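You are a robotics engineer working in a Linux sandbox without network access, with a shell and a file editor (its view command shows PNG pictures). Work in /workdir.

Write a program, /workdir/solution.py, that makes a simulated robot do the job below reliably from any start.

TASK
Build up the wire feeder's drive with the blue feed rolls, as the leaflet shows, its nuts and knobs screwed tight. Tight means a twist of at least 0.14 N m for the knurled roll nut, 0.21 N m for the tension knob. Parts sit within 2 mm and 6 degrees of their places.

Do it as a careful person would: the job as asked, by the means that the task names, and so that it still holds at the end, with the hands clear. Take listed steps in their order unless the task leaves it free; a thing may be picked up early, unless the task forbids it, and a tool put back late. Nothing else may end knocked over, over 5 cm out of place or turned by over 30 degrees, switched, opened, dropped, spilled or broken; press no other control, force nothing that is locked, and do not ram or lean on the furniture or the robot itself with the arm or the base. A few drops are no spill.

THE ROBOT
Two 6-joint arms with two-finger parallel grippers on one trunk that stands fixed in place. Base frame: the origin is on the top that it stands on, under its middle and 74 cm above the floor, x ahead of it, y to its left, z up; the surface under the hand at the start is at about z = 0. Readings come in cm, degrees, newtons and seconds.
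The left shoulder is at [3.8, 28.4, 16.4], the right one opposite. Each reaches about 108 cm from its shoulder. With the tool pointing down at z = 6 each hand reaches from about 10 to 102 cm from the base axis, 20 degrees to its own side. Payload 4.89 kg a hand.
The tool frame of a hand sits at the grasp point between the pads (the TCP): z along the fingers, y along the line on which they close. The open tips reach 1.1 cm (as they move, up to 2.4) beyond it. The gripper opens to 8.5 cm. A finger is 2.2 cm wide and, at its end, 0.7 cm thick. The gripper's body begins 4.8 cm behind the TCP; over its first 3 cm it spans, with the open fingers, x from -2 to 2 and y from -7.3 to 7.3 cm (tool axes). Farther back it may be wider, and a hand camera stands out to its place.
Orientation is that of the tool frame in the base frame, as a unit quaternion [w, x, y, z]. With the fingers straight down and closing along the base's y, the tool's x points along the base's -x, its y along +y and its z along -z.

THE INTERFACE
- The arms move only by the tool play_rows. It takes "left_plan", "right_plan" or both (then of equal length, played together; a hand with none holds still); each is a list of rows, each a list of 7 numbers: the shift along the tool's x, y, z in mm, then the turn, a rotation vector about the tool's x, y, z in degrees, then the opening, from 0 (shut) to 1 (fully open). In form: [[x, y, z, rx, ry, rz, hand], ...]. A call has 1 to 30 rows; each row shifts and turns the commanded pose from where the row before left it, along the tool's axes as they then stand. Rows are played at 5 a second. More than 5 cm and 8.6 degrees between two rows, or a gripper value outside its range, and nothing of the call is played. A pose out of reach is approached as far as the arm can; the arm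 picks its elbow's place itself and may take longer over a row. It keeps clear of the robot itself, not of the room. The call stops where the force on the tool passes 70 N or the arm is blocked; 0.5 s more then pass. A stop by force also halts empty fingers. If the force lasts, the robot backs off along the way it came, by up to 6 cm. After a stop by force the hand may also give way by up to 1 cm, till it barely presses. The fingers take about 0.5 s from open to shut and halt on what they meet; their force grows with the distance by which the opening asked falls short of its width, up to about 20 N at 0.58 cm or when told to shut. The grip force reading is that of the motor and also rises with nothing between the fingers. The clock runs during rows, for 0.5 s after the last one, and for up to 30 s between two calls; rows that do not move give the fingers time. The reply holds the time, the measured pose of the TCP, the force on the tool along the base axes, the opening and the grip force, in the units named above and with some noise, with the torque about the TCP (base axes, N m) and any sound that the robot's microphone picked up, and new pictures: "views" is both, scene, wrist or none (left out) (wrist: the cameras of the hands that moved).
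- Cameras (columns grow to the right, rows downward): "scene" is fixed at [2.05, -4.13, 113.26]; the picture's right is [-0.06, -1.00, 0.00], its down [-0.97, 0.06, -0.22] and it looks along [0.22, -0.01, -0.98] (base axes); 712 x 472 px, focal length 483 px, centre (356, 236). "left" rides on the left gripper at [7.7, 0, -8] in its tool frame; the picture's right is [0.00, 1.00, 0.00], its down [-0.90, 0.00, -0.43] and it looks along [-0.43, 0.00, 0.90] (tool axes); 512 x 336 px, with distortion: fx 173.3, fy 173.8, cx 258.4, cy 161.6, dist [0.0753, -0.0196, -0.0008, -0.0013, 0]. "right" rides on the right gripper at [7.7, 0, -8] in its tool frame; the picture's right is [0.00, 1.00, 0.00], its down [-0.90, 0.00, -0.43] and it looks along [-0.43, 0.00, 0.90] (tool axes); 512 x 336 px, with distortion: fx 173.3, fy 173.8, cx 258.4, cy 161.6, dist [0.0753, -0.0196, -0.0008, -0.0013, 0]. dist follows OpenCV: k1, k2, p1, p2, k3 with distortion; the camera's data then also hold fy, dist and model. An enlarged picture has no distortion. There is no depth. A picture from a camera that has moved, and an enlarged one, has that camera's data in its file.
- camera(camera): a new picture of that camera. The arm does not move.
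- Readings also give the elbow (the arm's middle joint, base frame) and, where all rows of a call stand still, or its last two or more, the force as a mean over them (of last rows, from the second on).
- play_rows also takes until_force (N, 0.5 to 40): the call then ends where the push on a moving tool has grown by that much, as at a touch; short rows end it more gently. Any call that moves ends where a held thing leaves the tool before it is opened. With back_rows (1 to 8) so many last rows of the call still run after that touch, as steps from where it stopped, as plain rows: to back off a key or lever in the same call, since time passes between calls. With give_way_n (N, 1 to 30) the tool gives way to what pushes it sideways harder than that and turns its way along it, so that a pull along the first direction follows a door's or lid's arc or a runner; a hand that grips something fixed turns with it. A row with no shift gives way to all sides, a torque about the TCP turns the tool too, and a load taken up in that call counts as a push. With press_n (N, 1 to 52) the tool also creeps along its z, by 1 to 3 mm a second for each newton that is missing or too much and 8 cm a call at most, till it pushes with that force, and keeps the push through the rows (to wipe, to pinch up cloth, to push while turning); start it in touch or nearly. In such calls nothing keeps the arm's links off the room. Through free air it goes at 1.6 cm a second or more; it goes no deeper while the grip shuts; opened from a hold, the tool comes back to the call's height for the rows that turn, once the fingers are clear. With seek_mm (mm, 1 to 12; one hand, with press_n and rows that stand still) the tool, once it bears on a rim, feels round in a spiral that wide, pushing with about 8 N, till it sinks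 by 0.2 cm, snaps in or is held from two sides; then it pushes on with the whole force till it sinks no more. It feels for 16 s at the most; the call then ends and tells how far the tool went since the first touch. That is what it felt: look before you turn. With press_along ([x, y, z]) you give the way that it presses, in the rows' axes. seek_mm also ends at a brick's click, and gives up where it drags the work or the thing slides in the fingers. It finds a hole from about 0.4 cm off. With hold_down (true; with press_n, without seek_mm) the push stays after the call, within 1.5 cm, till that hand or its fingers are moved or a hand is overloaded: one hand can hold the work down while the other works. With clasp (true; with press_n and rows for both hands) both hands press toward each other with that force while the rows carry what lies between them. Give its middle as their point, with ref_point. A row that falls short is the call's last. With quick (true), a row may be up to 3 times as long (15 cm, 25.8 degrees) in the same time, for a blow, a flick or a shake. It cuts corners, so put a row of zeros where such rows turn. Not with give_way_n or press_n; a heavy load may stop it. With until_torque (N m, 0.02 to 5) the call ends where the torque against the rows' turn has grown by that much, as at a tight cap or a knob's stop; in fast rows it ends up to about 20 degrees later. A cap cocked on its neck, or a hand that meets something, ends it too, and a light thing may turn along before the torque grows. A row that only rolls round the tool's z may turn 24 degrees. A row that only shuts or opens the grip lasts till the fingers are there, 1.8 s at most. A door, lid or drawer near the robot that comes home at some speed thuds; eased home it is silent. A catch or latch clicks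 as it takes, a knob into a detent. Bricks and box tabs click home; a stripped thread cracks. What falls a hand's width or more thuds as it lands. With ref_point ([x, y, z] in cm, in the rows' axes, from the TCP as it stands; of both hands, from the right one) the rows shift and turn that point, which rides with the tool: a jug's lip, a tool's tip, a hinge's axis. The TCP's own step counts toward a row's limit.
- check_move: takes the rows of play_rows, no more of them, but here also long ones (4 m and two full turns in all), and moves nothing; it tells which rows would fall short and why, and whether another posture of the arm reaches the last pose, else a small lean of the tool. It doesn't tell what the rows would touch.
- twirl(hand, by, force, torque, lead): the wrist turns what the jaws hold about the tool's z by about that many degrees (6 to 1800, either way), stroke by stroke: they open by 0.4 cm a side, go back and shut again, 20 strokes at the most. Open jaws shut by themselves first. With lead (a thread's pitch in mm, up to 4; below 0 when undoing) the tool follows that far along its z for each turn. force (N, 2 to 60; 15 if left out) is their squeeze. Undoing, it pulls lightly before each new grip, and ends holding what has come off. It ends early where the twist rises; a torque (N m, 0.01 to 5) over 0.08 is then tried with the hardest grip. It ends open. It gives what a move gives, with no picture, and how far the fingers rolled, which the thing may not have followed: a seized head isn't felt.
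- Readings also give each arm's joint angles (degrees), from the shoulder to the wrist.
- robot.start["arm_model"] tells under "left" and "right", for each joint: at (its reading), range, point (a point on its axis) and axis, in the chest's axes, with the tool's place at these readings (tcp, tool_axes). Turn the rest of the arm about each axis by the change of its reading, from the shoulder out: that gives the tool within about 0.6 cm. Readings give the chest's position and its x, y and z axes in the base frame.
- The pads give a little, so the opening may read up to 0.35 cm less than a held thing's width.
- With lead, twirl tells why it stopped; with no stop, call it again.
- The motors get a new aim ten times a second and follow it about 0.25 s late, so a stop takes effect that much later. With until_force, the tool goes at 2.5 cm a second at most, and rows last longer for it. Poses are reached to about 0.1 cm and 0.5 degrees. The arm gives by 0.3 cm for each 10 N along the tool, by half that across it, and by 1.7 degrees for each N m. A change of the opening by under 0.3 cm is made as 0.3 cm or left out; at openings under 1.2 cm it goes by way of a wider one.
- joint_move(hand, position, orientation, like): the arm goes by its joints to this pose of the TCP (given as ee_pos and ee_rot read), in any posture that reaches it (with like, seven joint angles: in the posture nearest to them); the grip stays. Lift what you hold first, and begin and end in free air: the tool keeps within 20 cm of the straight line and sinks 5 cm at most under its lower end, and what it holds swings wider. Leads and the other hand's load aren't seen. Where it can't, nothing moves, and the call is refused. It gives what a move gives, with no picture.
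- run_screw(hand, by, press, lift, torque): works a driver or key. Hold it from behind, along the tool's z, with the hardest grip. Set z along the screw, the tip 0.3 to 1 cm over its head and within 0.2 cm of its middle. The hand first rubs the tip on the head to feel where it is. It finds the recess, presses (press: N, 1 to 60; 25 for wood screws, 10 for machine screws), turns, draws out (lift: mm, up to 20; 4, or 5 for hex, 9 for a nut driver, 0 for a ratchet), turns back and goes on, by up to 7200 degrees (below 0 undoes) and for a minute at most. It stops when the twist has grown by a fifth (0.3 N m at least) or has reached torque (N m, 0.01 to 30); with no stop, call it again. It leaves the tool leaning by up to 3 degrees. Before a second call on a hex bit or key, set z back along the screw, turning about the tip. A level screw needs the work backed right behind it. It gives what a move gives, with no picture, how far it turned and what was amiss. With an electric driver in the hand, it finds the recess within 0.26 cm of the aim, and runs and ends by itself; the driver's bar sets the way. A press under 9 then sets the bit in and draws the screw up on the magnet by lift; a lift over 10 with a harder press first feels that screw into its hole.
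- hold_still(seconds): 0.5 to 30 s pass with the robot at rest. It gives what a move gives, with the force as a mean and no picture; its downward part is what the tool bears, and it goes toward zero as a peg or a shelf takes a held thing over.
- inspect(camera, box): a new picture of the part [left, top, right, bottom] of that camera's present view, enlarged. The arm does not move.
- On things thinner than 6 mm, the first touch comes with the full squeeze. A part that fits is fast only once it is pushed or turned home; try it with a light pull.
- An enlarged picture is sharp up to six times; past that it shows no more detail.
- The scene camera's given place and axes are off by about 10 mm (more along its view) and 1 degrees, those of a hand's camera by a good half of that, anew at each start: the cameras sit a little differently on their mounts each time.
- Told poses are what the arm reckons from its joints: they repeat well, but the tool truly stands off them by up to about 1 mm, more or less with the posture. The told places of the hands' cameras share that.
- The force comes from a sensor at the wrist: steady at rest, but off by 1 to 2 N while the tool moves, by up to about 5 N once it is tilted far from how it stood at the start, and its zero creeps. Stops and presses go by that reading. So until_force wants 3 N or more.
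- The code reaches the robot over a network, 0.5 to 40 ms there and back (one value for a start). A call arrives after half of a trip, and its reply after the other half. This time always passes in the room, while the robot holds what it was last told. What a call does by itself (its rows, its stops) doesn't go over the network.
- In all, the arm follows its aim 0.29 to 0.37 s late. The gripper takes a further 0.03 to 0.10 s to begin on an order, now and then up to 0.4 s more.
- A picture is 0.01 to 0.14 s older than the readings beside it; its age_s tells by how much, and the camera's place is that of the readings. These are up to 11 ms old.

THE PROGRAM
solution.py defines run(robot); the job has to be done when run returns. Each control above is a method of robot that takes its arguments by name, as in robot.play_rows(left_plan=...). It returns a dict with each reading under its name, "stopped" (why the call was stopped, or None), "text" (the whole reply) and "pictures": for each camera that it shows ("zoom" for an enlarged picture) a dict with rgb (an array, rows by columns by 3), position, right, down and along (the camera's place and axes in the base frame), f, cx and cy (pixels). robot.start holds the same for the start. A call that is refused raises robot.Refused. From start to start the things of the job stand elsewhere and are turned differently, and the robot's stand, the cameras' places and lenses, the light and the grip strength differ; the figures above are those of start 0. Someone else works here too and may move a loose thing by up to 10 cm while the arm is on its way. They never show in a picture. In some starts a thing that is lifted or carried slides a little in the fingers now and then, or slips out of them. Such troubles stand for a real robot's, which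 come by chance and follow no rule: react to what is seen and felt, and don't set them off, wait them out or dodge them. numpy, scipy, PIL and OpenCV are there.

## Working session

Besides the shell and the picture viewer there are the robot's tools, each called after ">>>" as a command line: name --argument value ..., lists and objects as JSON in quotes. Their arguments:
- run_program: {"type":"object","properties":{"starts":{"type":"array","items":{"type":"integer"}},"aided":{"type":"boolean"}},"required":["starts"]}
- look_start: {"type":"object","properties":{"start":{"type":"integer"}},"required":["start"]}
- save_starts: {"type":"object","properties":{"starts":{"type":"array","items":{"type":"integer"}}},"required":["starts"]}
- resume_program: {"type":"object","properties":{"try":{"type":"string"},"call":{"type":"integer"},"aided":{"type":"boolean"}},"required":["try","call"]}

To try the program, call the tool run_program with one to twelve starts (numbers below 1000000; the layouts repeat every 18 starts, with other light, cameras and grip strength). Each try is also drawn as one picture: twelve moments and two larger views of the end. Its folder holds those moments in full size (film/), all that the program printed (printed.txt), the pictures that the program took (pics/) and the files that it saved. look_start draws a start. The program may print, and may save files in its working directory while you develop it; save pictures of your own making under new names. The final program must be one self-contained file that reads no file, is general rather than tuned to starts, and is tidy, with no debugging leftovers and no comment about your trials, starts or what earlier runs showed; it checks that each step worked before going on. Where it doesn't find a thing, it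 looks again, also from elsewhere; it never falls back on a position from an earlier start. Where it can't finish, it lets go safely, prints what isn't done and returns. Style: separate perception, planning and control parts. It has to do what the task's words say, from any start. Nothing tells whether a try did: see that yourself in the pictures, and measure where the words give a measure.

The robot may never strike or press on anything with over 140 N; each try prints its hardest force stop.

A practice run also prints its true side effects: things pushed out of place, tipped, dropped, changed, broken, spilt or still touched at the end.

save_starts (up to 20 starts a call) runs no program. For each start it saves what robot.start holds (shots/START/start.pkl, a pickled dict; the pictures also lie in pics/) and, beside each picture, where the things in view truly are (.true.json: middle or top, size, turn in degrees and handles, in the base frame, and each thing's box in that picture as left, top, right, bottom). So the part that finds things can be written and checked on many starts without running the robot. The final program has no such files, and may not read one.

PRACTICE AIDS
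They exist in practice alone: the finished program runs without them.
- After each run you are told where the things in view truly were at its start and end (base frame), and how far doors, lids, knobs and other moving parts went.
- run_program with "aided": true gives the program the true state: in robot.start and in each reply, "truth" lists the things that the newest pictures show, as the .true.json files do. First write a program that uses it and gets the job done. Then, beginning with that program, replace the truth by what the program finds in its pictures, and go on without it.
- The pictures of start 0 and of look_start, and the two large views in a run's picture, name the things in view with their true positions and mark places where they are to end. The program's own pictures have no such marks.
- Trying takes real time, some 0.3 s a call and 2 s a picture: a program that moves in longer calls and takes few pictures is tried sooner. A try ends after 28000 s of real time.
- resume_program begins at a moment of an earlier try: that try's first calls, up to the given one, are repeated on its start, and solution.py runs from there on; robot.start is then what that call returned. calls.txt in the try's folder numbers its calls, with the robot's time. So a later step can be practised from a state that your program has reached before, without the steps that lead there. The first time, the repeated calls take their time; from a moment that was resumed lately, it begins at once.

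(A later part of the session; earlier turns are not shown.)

```bash
cd /workdir; ls . dev src out runs; cat dev/lib1.py
```

```text
.:
dev
out
pics
runs
shots
solution.py
src
start0

dev:
ba1.py
ba2.py
cls.py
dim.py
dim2.py
e1.py
e2.py
e3.py
e4.py
e5.py
e6.py
lib0.py
lib1.py
mont.py
pv.py
truth.py

out:
a.png
b.png
cal_left0.pkl

runs:
002_start0
003_start0
004_start0
005_start0
006_start0
007_start0
008_start0
008_start1
008_start13
008_start16
008_start17
008_start3
008_start4
008_start8
008_start9

src:
import math
import numpy as np, pickle, time
import cv2
from scipy.spatial.transform import Rotation
np.set_printoptions(precision=2, suppress=True, linewidth=200)
UP=np.array([0,0,1.])
def turn(v): return Rotation.from_rotvec(v,degrees=True).as_matrix()
def rotvec(R): return Rotation.from_matrix(R).as_rotvec(degrees=True)
def rz(a): return turn([0,0,a])
def unit(v): return v/np.linalg.norm(v)
def wrap(a,period=360.): return (a+period/2)%period-period/2
DOWN=np.diag([-1.,1,-1])
def tool(yaw,lean=0): return rz(yaw)@DOWN@turn([0,lean,0])
class Arm:
    def __init__(s,model,chest):
        P=np.array(model['point'])+chest; A=np.array(model['axis']); tcp=np.array(model['tcp'])+chest
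        s.base=P[0]; s.side=np.sign(s.base[1])
        n=unit(P[1]-P[0]); s.sh=(P[1]-P[0])@n
        z=np.array(model['tool_axes'])[:,2]
        flat=lambda v: np.linalg.norm(v-(v@n)*n)
        s.upper=flat(P[3]-P[1]); s.fore=flat(P[4]-P[3]); s.tl=(tcp-P[5])@z; w=tcp-s.tl*z
        s.off=(w-P[0])@n; s.wl=flat(w-P[5])
    def solve(s,p,R):
        z=R[:,2]; w=p-s.tl*z; d=w-s.base; r=math.hypot(d[0],d[1])
        if r<s.off+1: return None
        head=math.degrees(math.atan2(d[1],d[0])+s.side*math.asin(s.off/r))
        f=rz(head)[:,0]; n=-s.side*rz(head)[:,1]
        u=unit(np.cross(z,rz(head)[:,1]))
        roll=math.degrees(math.atan2(-z@np.cross(u,-R[:,0]),u@-R[:,0]))
        return head,roll
def yaw_of(R): return math.degrees(math.atan2(-R[0,1],R[1,1]))
class Bot:
    def __init__(s,robot):
        s.r=robot; s.last=robot.start
        s.arm={h:Arm(robot.start['arm_model'][h],np.array(robot.start['chest position'])) for h in('left','right')}
        s.op={'left':1.,'right':1.}
    def pose(s,h):
        q=s.last[h+'_ee_rot']; return np.array(s.last[h+'_ee_pos'],float),Rotation.from_quat([*q[1:],q[0]]).as_matrix()
    def wound(s,h,p,R):
        y=yaw_of(R); k=s.arm[h].solve(p,R)
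        if k is None: return y
        return k[0]+k[1]+wrap(y-k[0]-k[1])
    def rows(s,h,way,step=4.5,rstep=8.,op=None):
        p,R=s.pose(h); out=[]
        if op is None: op=s.op[h]
        for p1,R1 in way:
            p1=np.array(p1,float); y0,y1=s.wound(h,p,R),s.wound(h,p1,R1)
            T0=rz(-y0)@R; dT=rotvec(T0.T@rz(-y1)@R1); p0=p
            n=max(1,math.ceil(max(np.linalg.norm(p1-p0)/step,(abs(y1-y0)+np.linalg.norm(dT))/rstep)))
            for t in np.arange(1,n+1)/n:
                q=p0+t*(p1-p0); S=rz(y0+t*(y1-y0))@T0@turn(t*dT)
                out.append([float(x) for x in (*(R.T@(q-p)*10),*rotvec(R.T@S),op)]); p,R=q,S
        return out
    def play(s,h,rows,**kw):
        for i in range(0,len(rows),30):
            s.last=s.r.play_rows(**{h+'_plan':rows[i:i+30]},**kw); s.op[h]=rows[i:i+30][-1][6]
            if s.last['stopped']: print('STOP',s.last['stopped']); break
        return s.last
    def go(s,h,*way,op=None,step=4.5,still=0,**kw):
        rows=s.rows(h,way,op=op,step=step); return s.play(h,rows+[[0]*6+[rows[-1][6]]]*still,**kw)
    def check(s,h,*way): return s.r.check_move(**{h+'_plan':s.rows(h,way,step=25,rstep=60)})['text']
    def parkpose(s,h,head,r=38,z=36):
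        a=s.arm[h]; H=rz(head*a.side); return a.base*[1,1,0]+H@[r,-a.side*a.off,z],tool(head*a.side)
    def park(s,h,head,**kw):
        a=s.arm[h]; p,R=s.pose(h); h0=a.solve(p,R)[0]*a.side
        n=max(1,int(abs(head-h0)/20))
        return s.go(h,(np.r_[p[:2],max(p[2],36)],R),*[s.parkpose(h,x,**kw) for x in np.linspace(h0,head,n+1)[1:]])
    def st(s,h,tag=''):
        l=s.last; p,R=s.pose(h)
        print(tag,'t',l['time_s'],p,'yaw %.1f'%yaw_of(R),'z',R[:,2],'F',l[h+'_contact_force'],'M',l[h+'_moment'],'gap',l[h+'_finger_gap'],l[h+'_gripper_force'],l['stopped'])
    def extra(s):
        print('   >>',' | '.join(x for x in s.last['text'].split('\n') if not x.startswith(('left_','right_','chest','time_s'))))
    def cam(s,c): return s.r.camera(camera=c)['pictures'][c]
    def zoom_at(s,h,X,k=6):
        p,R=s.pose(h); c=p+R@np.array([7.7,0,-8]); A=np.array([[0,1,0],[-.9025,0,-.4305],[-.4305,0,.9025]])@R.T
        v=A@(np.array(X)-c); u=258.4+173.3*v[0]/v[2]; w=161.6+173.8*v[1]/v[2]
        hw,hh=256/k,168/k
        u=np.clip(u,hw,512-hw); w=np.clip(w,hh,336-hh)
        return s.r.inspect(camera=h,box=[int(round(b)) for b in [u-hw,w-hh,u+hw,w+hh]])['pictures']['zoom']
```

```bash
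cd /workdir; cat dev/pv.py; cat dev/truth.py; cat dev/e6.py; cat dev/mont.py; cat dev/cls.py
```

```text
import sys, json, glob, pickle; sys.path.insert(0,'/workdir/dev')
from lib1 import *
from PIL import Image
from scipy.ndimage import map_coordinates
from scipy.optimize import least_squares
from mont import montage
def load(f):
    d=json.load(open(f[:-4]+'.json')); d['rgb']=np.array(Image.open(f).convert('RGB')); return d
CH={'light':[1/3,1/3,1/3],'blue':[-1,0,1],'yellow':[0,1,-1],'red':[1,-1,0]}
class View:
    def __init__(s,p,mount=np.zeros(6),half=0.5):
        s.rgb=p['rgb']; s.f=p['f']; s.c=np.array([p['cx'],p['cy']])-half
        u,_,vt=np.linalg.svd(np.array([p['right'],p['down'],p['along']])); s.A0=u@vt; s.p0=np.array(p['position']); s.set(mount); s.ch={}
    def set(s,m): s.p=s.p0+m[:3]@s.A0; s.A=turn(m[3:])@s.A0
    def project(s,X):
        v=(X-s.p)@s.A.T; return s.c+s.f*v[...,:2]/v[...,2:]
    def plane(s,uv,z):
        d=np.concatenate([(np.array(uv)-s.c)/s.f,np.ones(np.shape(uv)[:-1]+(1,))],-1)@s.A; return s.p+d*(z-s.p[2])/d[...,2:]
    def chan(s,n):
        if n not in s.ch: s.ch[n]=cv2.GaussianBlur(s.rgb.astype(np.float32)@np.float32(CH[n]),(0,0),0.9)
        return s.ch[n]
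    def sample(s,n,uv): return map_coordinates(s.chan(n),[uv[...,1],uv[...,0]],order=1,mode='nearest')
    def ortho(s,c,z,half,res,yaw=0):
        g=np.arange(-half,half,res); X=np.stack([*np.meshgrid(-g,-g,indexing='ij'),np.zeros((len(g),)*2)],-1)@rz(yaw).T+[c[0],c[1],z]
        uv=s.project(X).astype(np.float32); return cv2.remap(s.rgb,uv[...,0],uv[...,1],cv2.INTER_CUBIC)
def circ(r,z,c=(0,0),n=48):
    a=np.linspace(0,2*np.pi,n,endpoint=False); N=np.c_[np.cos(a),np.sin(a),0*a]; return N*r+[*c,z],N
def poly(V,z,step=0.1):
    P=[];N=[]
    for a,b in zip(V,np.roll(V,-1,0)):
        L=np.linalg.norm(b-a); n=max(2,int(L/step)) if step<1 else int(step)
        for t in (np.arange(n)+.5)/n*.8+.1: P.append([*(a+t*(b-a)),z]); N.append([(b-a)[1]/L,-(b-a)[0]/L,0])
    return np.array(P),np.array(N)
def edges(v,P,N,chan,pol,reach):
    uv=v.project(P); t=v.project(P+0.01*np.cross(UP,N))-uv; n=t[:,::-1]*[1,-1]; n/=np.linalg.norm(n,axis=1)[:,None]
    n*=np.sign(np.sum(n*(v.project(P+0.01*N)-uv),1))[:,None]
    s=np.arange(-reach,reach+.01,.5); Q=uv[:,None]+s[None,:,None]*n[:,None]
    g=v.sample(chan,Q+.75*n[:,None])-v.sample(chan,Q-.75*n[:,None]); g=g*pol if pol else abs(g)
    k=g[:,1:-1].argmax(1)+1; i=np.arange(len(P)); a,b,c=g[i,k-1],g[i,k],g[i,k+1]
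    d=s[k]+.5*np.clip((a-c)/(2*(a-2*b+c)-1e-9),-1,1)
    return uv+d[:,None]*n,n,b
import json, numpy as np, pickle
EXTRA={0:[('red feed roll',33.5,-37.5)],1:[('carrier gear',19.4,33.9),('carrier gear',12.2,13.4)],13:[('tension knob',16.3,-49.5),('red feed roll',33.5,12.5)],17:[('carrier gear',6.0,-28.1),('knurled roll nut',13.3,-30.9)]}
def truth(i):
    out=[]; i%=18
    for c in('scene','left','right'):
        for t in json.load(open(f'/workdir/shots/{i}/pics/000_{c}.true.json'))['things']:
            if not any(t['name']==o['name'] and t['centre']==o['centre'] for o in out): out.append(t)
    for n,x,y in EXTRA.get(i,[]): out.append(dict(name=n,centre=[x,y,1.]))
    return out
def run(robot):
    b=Bot(robot)
    for h in('left','right'):
        p,R=b.pose(h); b.go(h,(np.r_[p[:2],max(p[2],36)],R))
    for h,o,s in(('right','left',-1),('left','right',1)):
        b.park(o,140)
        if h=='left': b.park(h,10)
        for x,y,yaw in((46,s*33,0),(46,s*2,0),(28,-s*2,0),(27,-s*30,0),(22,-s*18,-s*170)):
            b.go(h,([x,y,34],tool(yaw))); b.st(h)
            robot.inspect(camera=h,box=[85,0,427,224])
        b.go(h,([40,s*10,36],tool(0)))
import sys, numpy as np
from PIL import Image, ImageDraw
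def montage(files, out, cols=3, scale=1.0, crop=None, labels=None):
    ims=[]
    for i,f in enumerate(files):
        im = Image.open(f).convert('RGB') if isinstance(f,str) else Image.fromarray(f)
        if crop: im=im.crop(crop)
        if scale!=1: im=im.resize((int(im.width*scale),int(im.height*scale)),Image.LANCZOS)
        d=ImageDraw.Draw(im); d.text((3,3), labels[i] if labels else (f[-30:] if isinstance(f,str) else str(i)), fill=(255,255,0))
        ims.append(im)
    w=max(i.width for i in ims); h=max(i.height for i in ims)
    rows=(len(ims)+cols-1)//cols
    M=Image.new('RGB',(w*cols,h*rows))
    for i,im in enumerate(ims): M.paste(im,((i%cols)*w,(i//cols)*h))
    M.save(out)
if __name__=='__main__':
    montage(sys.argv[4:], sys.argv[1], int(sys.argv[2]), float(sys.argv[3]))
from pv import *
from truth import truth
def tint(views):
    px=np.concatenate([cv2.blur(v.rgb,(5,5))[::4,::4].reshape(-1,3) for v in views]).astype(float)
    px=px[(px.min(1)>50)&(px.max(1)<240)]; c=np.log(px[:,[0,2]]/px[:,[1]])
    m=np.median(c,0)
    for r in (.1,.06,.04): m=np.median(c[np.linalg.norm(c-m,axis=1)<r],0)
    return m
S={}
for d in sorted(glob.glob('runs/008_*')):
    i=int(d.split('start')[1]); V=[View(load(f)) for f in sorted(glob.glob(d+'/pics/*zoom.png'))]
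    for W in (V[:5],V[5:]):
        m=tint(W); 
        for v in W:
            im=cv2.GaussianBlur(v.rgb.astype(np.float32),(0,0),.8)+1; c=np.log(im[...,[0,2]]/im[...,[1]])-m; L=im.mean(2)
            tb=np.linalg.norm(c,axis=2)<.05
            S.setdefault('table',[]).append(np.c_[c[tb][::200],0*L[tb][::200]+1])
            for t in truth(i):
                x=np.array(t['centre']); n=t['name']
                r,z={'blue':(1.55,1.4),'red ':(1.55,1.4),'driv':(1.0,2.0),'carr':(1.6,1.),'knur':(.6,1.7),'tens':(.9,2.5),'bras':(.2,2.5),'pres':(.5,3),'feed':(1,0)}[n[:4]]
                if n[:4]=='feed': a=rz(t['yaw']+90); P=(np.c_[np.full(20,-9.65+.7),np.linspace(-19,19,20),np.full(20,1.4)])@a.T+[x[0],x[1],0]
                else: P=circ(r,z,x[:2],12)[0]
                uv=v.project(P).astype(int)
                if uv.min()<30 or uv[:,0].max()>480 or uv[:,1].max()>270: continue
                u,w=uv.mean(0).astype(int); sl=np.s_[max(0,w-45):w+45,max(0,u-45):u+45]
                if tb[sl].sum()<100: continue
                ref=np.median(L[sl][tb[sl]])
                S.setdefault(n,[]).append(np.median(np.c_[c[uv[:,1],uv[:,0]],L[uv[:,1],uv[:,0]]/ref],0)[None])
        print(i,m,end='; ')
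print()
for n,x in S.items():
    x=np.vstack(x); print('%-18s'%n,len(x),*[np.percentile(x[:,k],[3,25,50,75,97]) for k in range(3)])
```

View /workdir/start0/pics/000_scene.png

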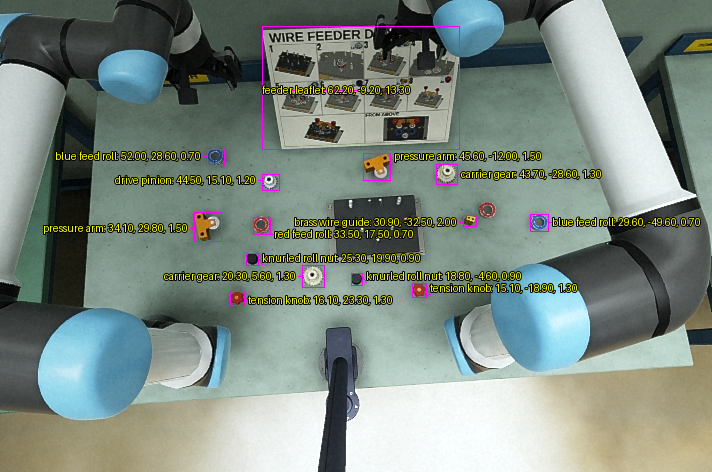

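```bash
cd /workdir; ls runs/004_start0/pics runs/005_start0/pics runs/008_start0/pics | head -120; cat shots/0/pics/000_scene.true.json | head -c 3500; cat dev/ba2.py; cat dev/dim2.py | head -60
```

```text
runs/004_start0/pics:
000_left.json
000_left.png
000_right.json
000_right.png
000_scene.json
000_scene.png
004_zoom.json
004_zoom.png
008_zoom.json
008_zoom.png
013_zoom.json
013_zoom.png
017_zoom.json
017_zoom.png
023_zoom.json
023_zoom.png
026_zoom.json
026_zoom.png
032_zoom.json
032_zoom.png
035_zoom.json
035_zoom.png
041_zoom.json
041_zoom.png
044_zoom.json
044_zoom.png
050_zoom.json
050_zoom.png
053_zoom.json
053_zoom.png
060_zoom.json
060_zoom.png
064_zoom.json
064_zoom.png
068_right.json
068_right.png
069_zoom.json
069_zoom.png
073_right.json
073_right.png
074_zoom.json
074_zoom.png
077_right.json
077_right.png
078_zoom.json
078_zoom.png
082_right.json
082_right.png
083_zoom.json
083_zoom.png
086_right.json
086_right.png
087_zoom.json
087_zoom.png

runs/005_start0/pics:
000_left.json
000_left.png
000_right.json
000_right.png
000_scene.json
000_scene.png
009_zoom.json
009_zoom.png
012_zoom.json
012_zoom.png
016_zoom.json
016_zoom.png
019_zoom.json
019_zoom.png
023_zoom.json
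023_zoom.png
026_zoom.json
026_zoom.png
030_zoom.json
030_zoom.png
033_zoom.json
033_zoom.png
037_zoom.json
037_zoom.png
043_zoom.json
043_zoom.png
046_zoom.json
046_zoom.png
051_zoom.json
051_zoom.png
057_zoom.json
057_zoom.png
061_zoom.json
061_zoom.png
066_zoom.json
066_zoom.png
072_zoom.json
072_zoom.png
075_zoom.json
075_zoom.png
080_zoom.json
080_zoom.png
086_zoom.json
086_zoom.png
090_zoom.json
090_zoom.png
095_zoom.json
095_zoom.png
101_zoom.json
101_zoom.png
104_zoom.json
104_zoom.png
109_zoom.json
109_zoom.png
118_zoom.json
118_zoom.png
120_zoom.json
120_zoom.png
122_zoom.json
122_zoom.png
127_zoom.json
127_zoom.png
129_zoom.json
{"time_s": 0.0, "things": [{"name": "drive pinion", "centre": [44.5, 15.1, 1.2], "size": [4.0, 3.9, 2.4], "yaw": 15.0, "tilt": 0, "foot_top_z": [0.0, 2.4], "box": [262, 174, 279, 190]}, {"name": "brass wire guide", "centre": [30.9, -32.5, 2.0], "size": [2.0, 1.2, 4.0], "yaw": -113.0, "tilt": 0, "foot_top_z": [0.0, 4.0], "box": [463, 215, 476, 226]}, {"name": "carrier gear", "centre": [20.3, 5.6, 1.3], "size": [5.2, 5.2, 2.6], "yaw": 46.0, "tilt": 0, "foot_top_z": [0.0, 2.7], "box": [302, 265, 324, 287]}, {"name": "blue feed roll", "centre": [52.0, 28.6, 0.7], "size": [3.9, 3.9, 1.4], "yaw": 106.0, "tilt": 0, "foot_top_z": [0.0, 1.4], "box": [207, 149, 224, 165]}, {"name": "pressure arm", "centre": [34.1, 29.8, 1.5], "size": [6.2, 5.4, 3.0], "yaw": 11.0, "tilt": 0, "foot_top_z": [0.0, 3.0], "box": [194, 212, 221, 241]}, {"name": "carrier gear", "centre": [43.7, -28.6, 1.3], "size": [5.2, 5.2, 2.6], "yaw": 80.0, "tilt": 0, "foot_top_z": [0.0, 2.7], "box": [436, 164, 457, 184]}, {"name": "blue feed roll", "centre": [29.6, -49.6, 0.7], "size": [3.9, 3.9, 1.4], "yaw": -42.0, "tilt": 0, "foot_top_z": [0.0, 1.4], "box": [530, 214, 548, 231]},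 {"name": "pressure arm", "centre": [45.6, -12.0, 1.5], "size": [6.2, 5.4, 3.0], "yaw": -73.0, "tilt": 0, "foot_top_z": [0.0, 3.0], "box": [363, 153, 390, 180]}, {"name": "knurled roll nut", "centre": [25.3, 19.9, 0.9], "size": [2.6, 2.6, 1.7], "yaw": -39.0, "tilt": 0, "foot_top_z": [0.0, 1.7], "box": [246, 253, 258, 265]}, {"name": "tension knob", "centre": [16.1, 23.3, 1.3], "size": [3.2, 2.9, 2.5], "yaw": 2.0, "tilt": 0, "foot_top_z": [0.0, 2.5], "box": [230, 291, 244, 305]}, {"name": "knurled roll nut", "centre": [18.8, -4.6, 0.9], "size": [2.6, 2.6, 1.7], "yaw": -111.0, "tilt": 0, "foot_top_z": [0.0, 1.7], "box": [351, 273, 362, 285]}, {"name": "tension knob", "centre": [15.1, -18.9, 1.3], "size": [3.2, 2.9, 2.5], "yaw": -85.0, "tilt": 0, "foot_top_z": [0.0, 2.5], "box": [412, 283, 426, 297]}, {"name": "feeder leaflet", "centre": [62.2, -9.2, 13.3], "size": [42.0, 19.3, 26.5], "yaw": -91.0, "tilt": 0, "foot_top_z": [0.0, 26.5], "box": [262, 26, 459, 149]}, {"name": "red feed roll", "centre": [33.5, 17.5, 0.7], "size": [3.9, 3.9, 1.4], "yaw": -90.0, "tilt": 0, "foot_top_z": [0.0, 1.4], "box": [253, 217, 270, 234]}]}import sys; sys.path.insert(0,'dev')
from lib0 import *
from mont import montage
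from scipy.optimize import least_squares
LOG=pickle.load(open('runs/005_start0/log.pkl','rb'))
L=[x for x in LOG if x['tag']=='plate']
names=['hex','postR','postL','dowR','dowL','studR','pivR','pivL','studL']
M=np.array([[-2.466,0,7.4],[0,-3.4,8.2],[0,3.4,8.2],[2,-.5,5.9],[2,.5,5.9],[6.5,-5.6,8.6],[6.5,-1.2,8.3],[6.5,1.2,8.3],[6.5,5.6,8.6]])
rad=np.array([.3,.2,.2,.1,.1,.25,.2,.2,.25])
X0=M@Rz(-0.23).T+[28.94,-10.01,0]
def proj(pic,X,cal,pose):
    A=np.array([pic['right'],pic['down'],pic['along']]); c=pic['position']+pose[1]@cal[:3]
    v=(X-c)@(Rot.from_rotvec(cal[3:6]).as_matrix()@A).T
    return np.stack([pic['cx']+pic['f']*v[...,0]/v[...,2],pic['cy']+pic['f']*v[...,1]/v[...,2]],-1)
from scipy.ndimage import map_coordinates, gaussian_filter
def find(i,X,r,cal,R):
    pic=L[i]['pic']; g=pic['rgb'].astype(float).mean(2)
    a=np.linspace(0,2*np.pi,24,endpoint=False); c=np.c_[np.cos(a),np.sin(a),0*a]
    u0=proj(pic,X,cal,L[i]['pose']); 
    if not(10<u0[0]<502 and 10<u0[1]<326): return None
    ri=proj(pic,X+c*r*.7,cal,L[i]['pose']); ro=proj(pic,X+c*r*1.4,cal,L[i]['pose'])
    d=np.stack(np.meshgrid(np.arange(-R,R+.01,.25),np.arange(-R,R+.01,.25)),-1).reshape(-1,1,2)
    f=lambda p: map_coordinates(g,[(p+d)[...,1],(p+d)[...,0]],order=1)
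    s=np.sqrt(np.clip(f(ri)-f(ro),0,None)).mean(1); k=s.argmax()
    return (u0+d[k,0]) if s[k]>3 else None
if __name__=='__main__':
  cal=np.zeros(6); X=X0.copy()
  for it,R in enumerate([16,8,4]):
    O=[]
    for i in range(len(L)):
        for j in range(9):
            if it==0 and j in(3,4): continue
            u=find(i,X[j],rad[j],cal,R)
            if u is not None: O.append((i,j,*u))
    def res(x):
        cal=x[:6]; X=x[6:].reshape(-1,3)
        r=[ (proj(L[i]['pic'],X[j],cal,L[i]['pose'])-[u,v]) for i,j,u,v in O]
        return np.r_[np.ravel(r),cal[:3]/0.5*0.3,cal[3:]/0.01*0.3,((X-X.mean(0))-(X0-X0.mean(0))).ravel()*.3]
    s=least_squares(res,np.r_[cal,X.ravel()],loss='cauchy',f_scale=[3,1,.5][it]); cal=s.x[:6]; X=s.x[6:].reshape(-1,3)
    print(len(O),'med',np.median(np.abs(s.fun[:2*len(O)])),cal[:3],np.degrees(cal[3:6]))
  e=s.fun[:2*len(O)].reshape(-1,2)
  for i in range(len(L)): print(i,np.median(e[[o[0]==i for o in O]],0),np.abs(e[[o[0]==i for o in O]]).max())
  o=(X[1]+X[2])/2; ey=X[8]-X[5]; ey[2]=0; ey/=np.linalg.norm(ey); ex=np.cross(ey,[0,0,1]); print(o,ey)
  for n,x in zip(names,X): print(n, '%.3f %.3f %.3f'%((x-o)@ex,(x-o)@ey,x[2]))
  pickle.dump((cal,X),open('out/cal_left0.pkl','wb'))
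from pv import *
cal,X=pickle.load(open('out/cal_left0.pkl','rb'))
LOG=pickle.load(open('runs/005_start0/log.pkl','rb')); L4=pickle.load(open('runs/004_start0/log.pkl','rb'))
Acam=np.array([[0,1,0],[-.9025,0,-.4305],[-.4305,0,.9025]]); mount=np.r_[Acam@cal[:3],np.degrees(cal[3:])]
mr=np.r_[Acam@[0.481,0.471,0.1],-0.288,0.416,0.191]
def views(n,m=mount): return [View(x['pic'],m,0) for x in LOG+L4 if x['tag']==n]
ims=[]
def o(v,c,z,half,yaw=0):
    res=half/240; im=v.ortho(c,z,half,res,yaw)
    for k in np.arange(-4,4.1,.5):
        p=int(round((half-k)/res)); col=(255,0,255) if k%1==0 else (0,200,255)
        im[::4,p:p+1]=col if 0<=p<480 else im[::4,p:p+1]; im[p:p+1,::4]=col if 0<=p<480 else im[p:p+1,::4]
    ims.append(im)
o(views('drive pinion')[1],(44.482,15.069),2.277,2.4); o(views('drive pinion')[1],(44.482,15.069),0.69,2.4)
o(views('carrier gear')[1],(20.247,5.529),0.69,3); o(views('carrier gear')[0],(20.247,5.529),2.44,3)
o(views('pressure arm')[0],(33.789+1.5*.19,31.48-1.5*.98),2.862,3.6,10.98);o(views('tension knob')[0],(16.156,23.215),2.276,2.4)
o(views('carrier gear')[0],(20.247,5.529),1.05,3); o(views('knurled roll nut')[1],(25.309,19.811),1.5,2.4)
montage(ims,'out/a.png',4,1)
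# side elevations
def side(v,c,half=3):
    d=unit((v.p-[c[0],c[1],0])*[1,1,0]); e=np.cross(UP,d); res=half/240
    a,b=np.meshgrid(np.arange(-half,half,res),np.arange(half*1.5,-half*.5,-res)); X=np.array([c[0],c[1],0])+a[...,None]*e+b[...,None]*UP
```

```bash
cd /workdir; python3 dev/mont.py out/a.png 4 0.75 runs/005_start0/pics/*zoom.png; python3 -c "
from PIL import Image; print(Image.open('out/a.png').size)"; ls runs/002_start0/pics runs/003_start0/pics | tr '\n' ' '
```

```text
(1536, 1992)
runs/002_start0/pics: 000_left.json 000_left.png 000_right.json 000_right.png 000_scene.json 000_scene.png 001_zoom.json 001_zoom.png 002_zoom.json 002_zoom.png 003_zoom.json 003_zoom.png 004_zoom.json 004_zoom.png 005_zoom.json 005_zoom.png  runs/003_start0/pics: 000_left.json 000_left.png 000_right.json 000_right.png 000_scene.json 000_scene.png 005_right.json 005_right.png 009_right.json 009_right.png 012_zoom.json 012_zoom.png 013_zoom.json 013_zoom.png 014_zoom.json 014_zoom.png 015_zoom.json 015_zoom.png 016_zoom.json 016_zoom.png 017_zoom.json 017_zoom.png 018_zoom.json 018_zoom.png 019_zoom.json 019_zoom.png 020_zoom.json 020_zoom.png 021_zoom.json 021_zoom.png 
```

View /workdir/out/a.png

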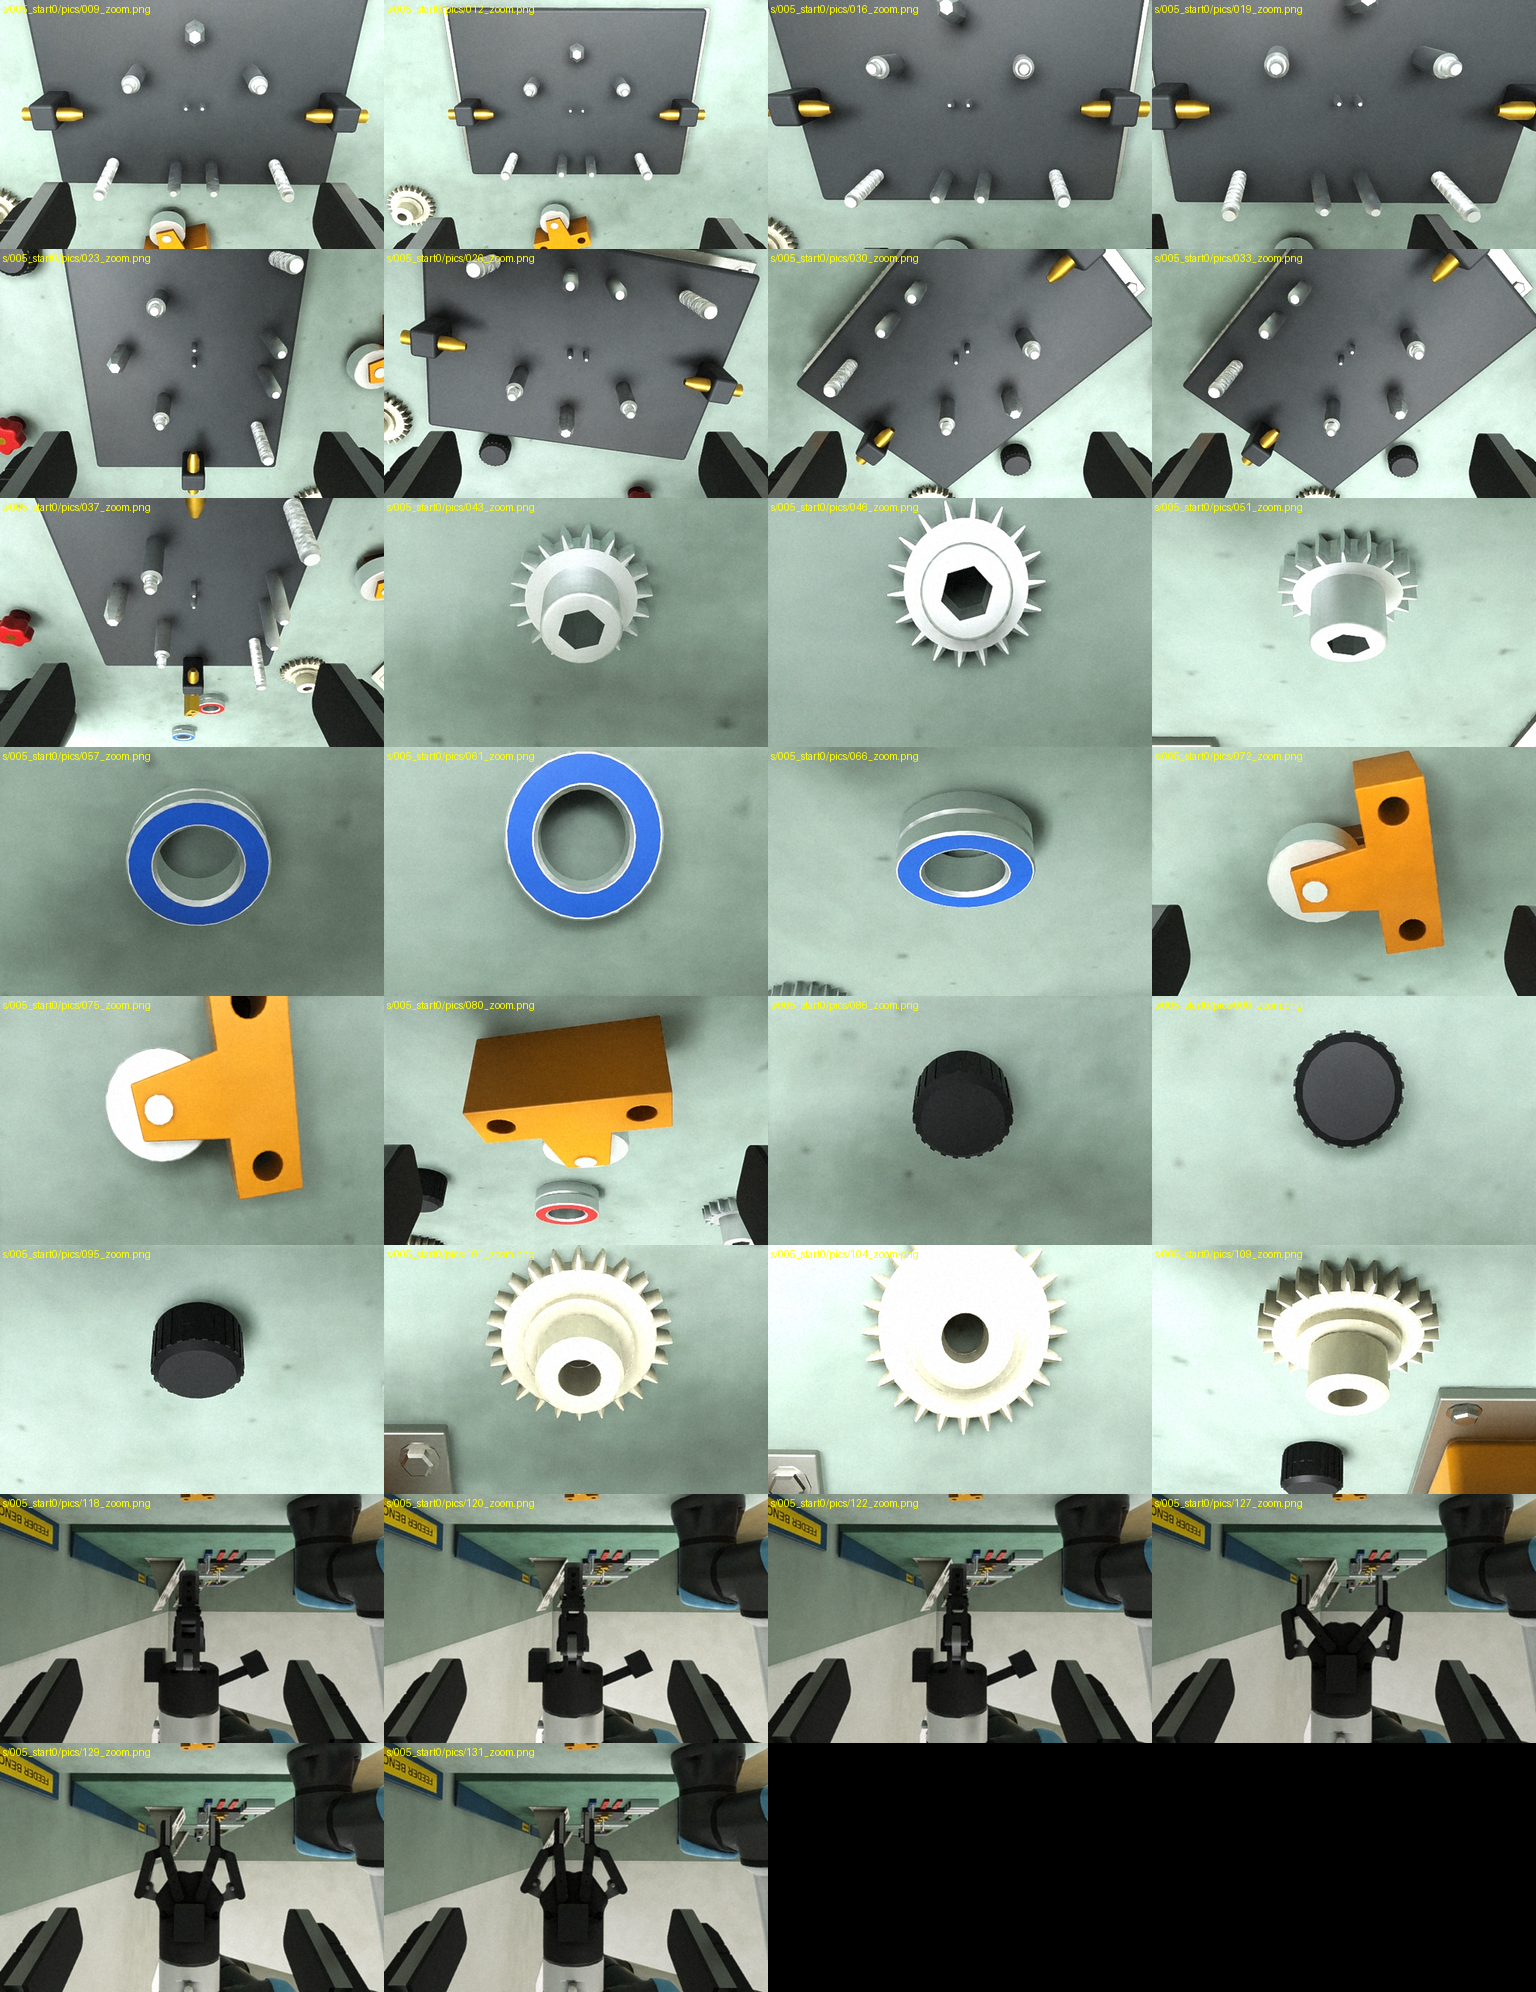

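```bash
cd /workdir; python3 dev/mont.py out/b.png 3 1 runs/003_start0/pics/*zoom.png; python3 -c "
from PIL import Image; print(Image.open('out/b.png').size)"
```

```text
(2136, 1888)
```

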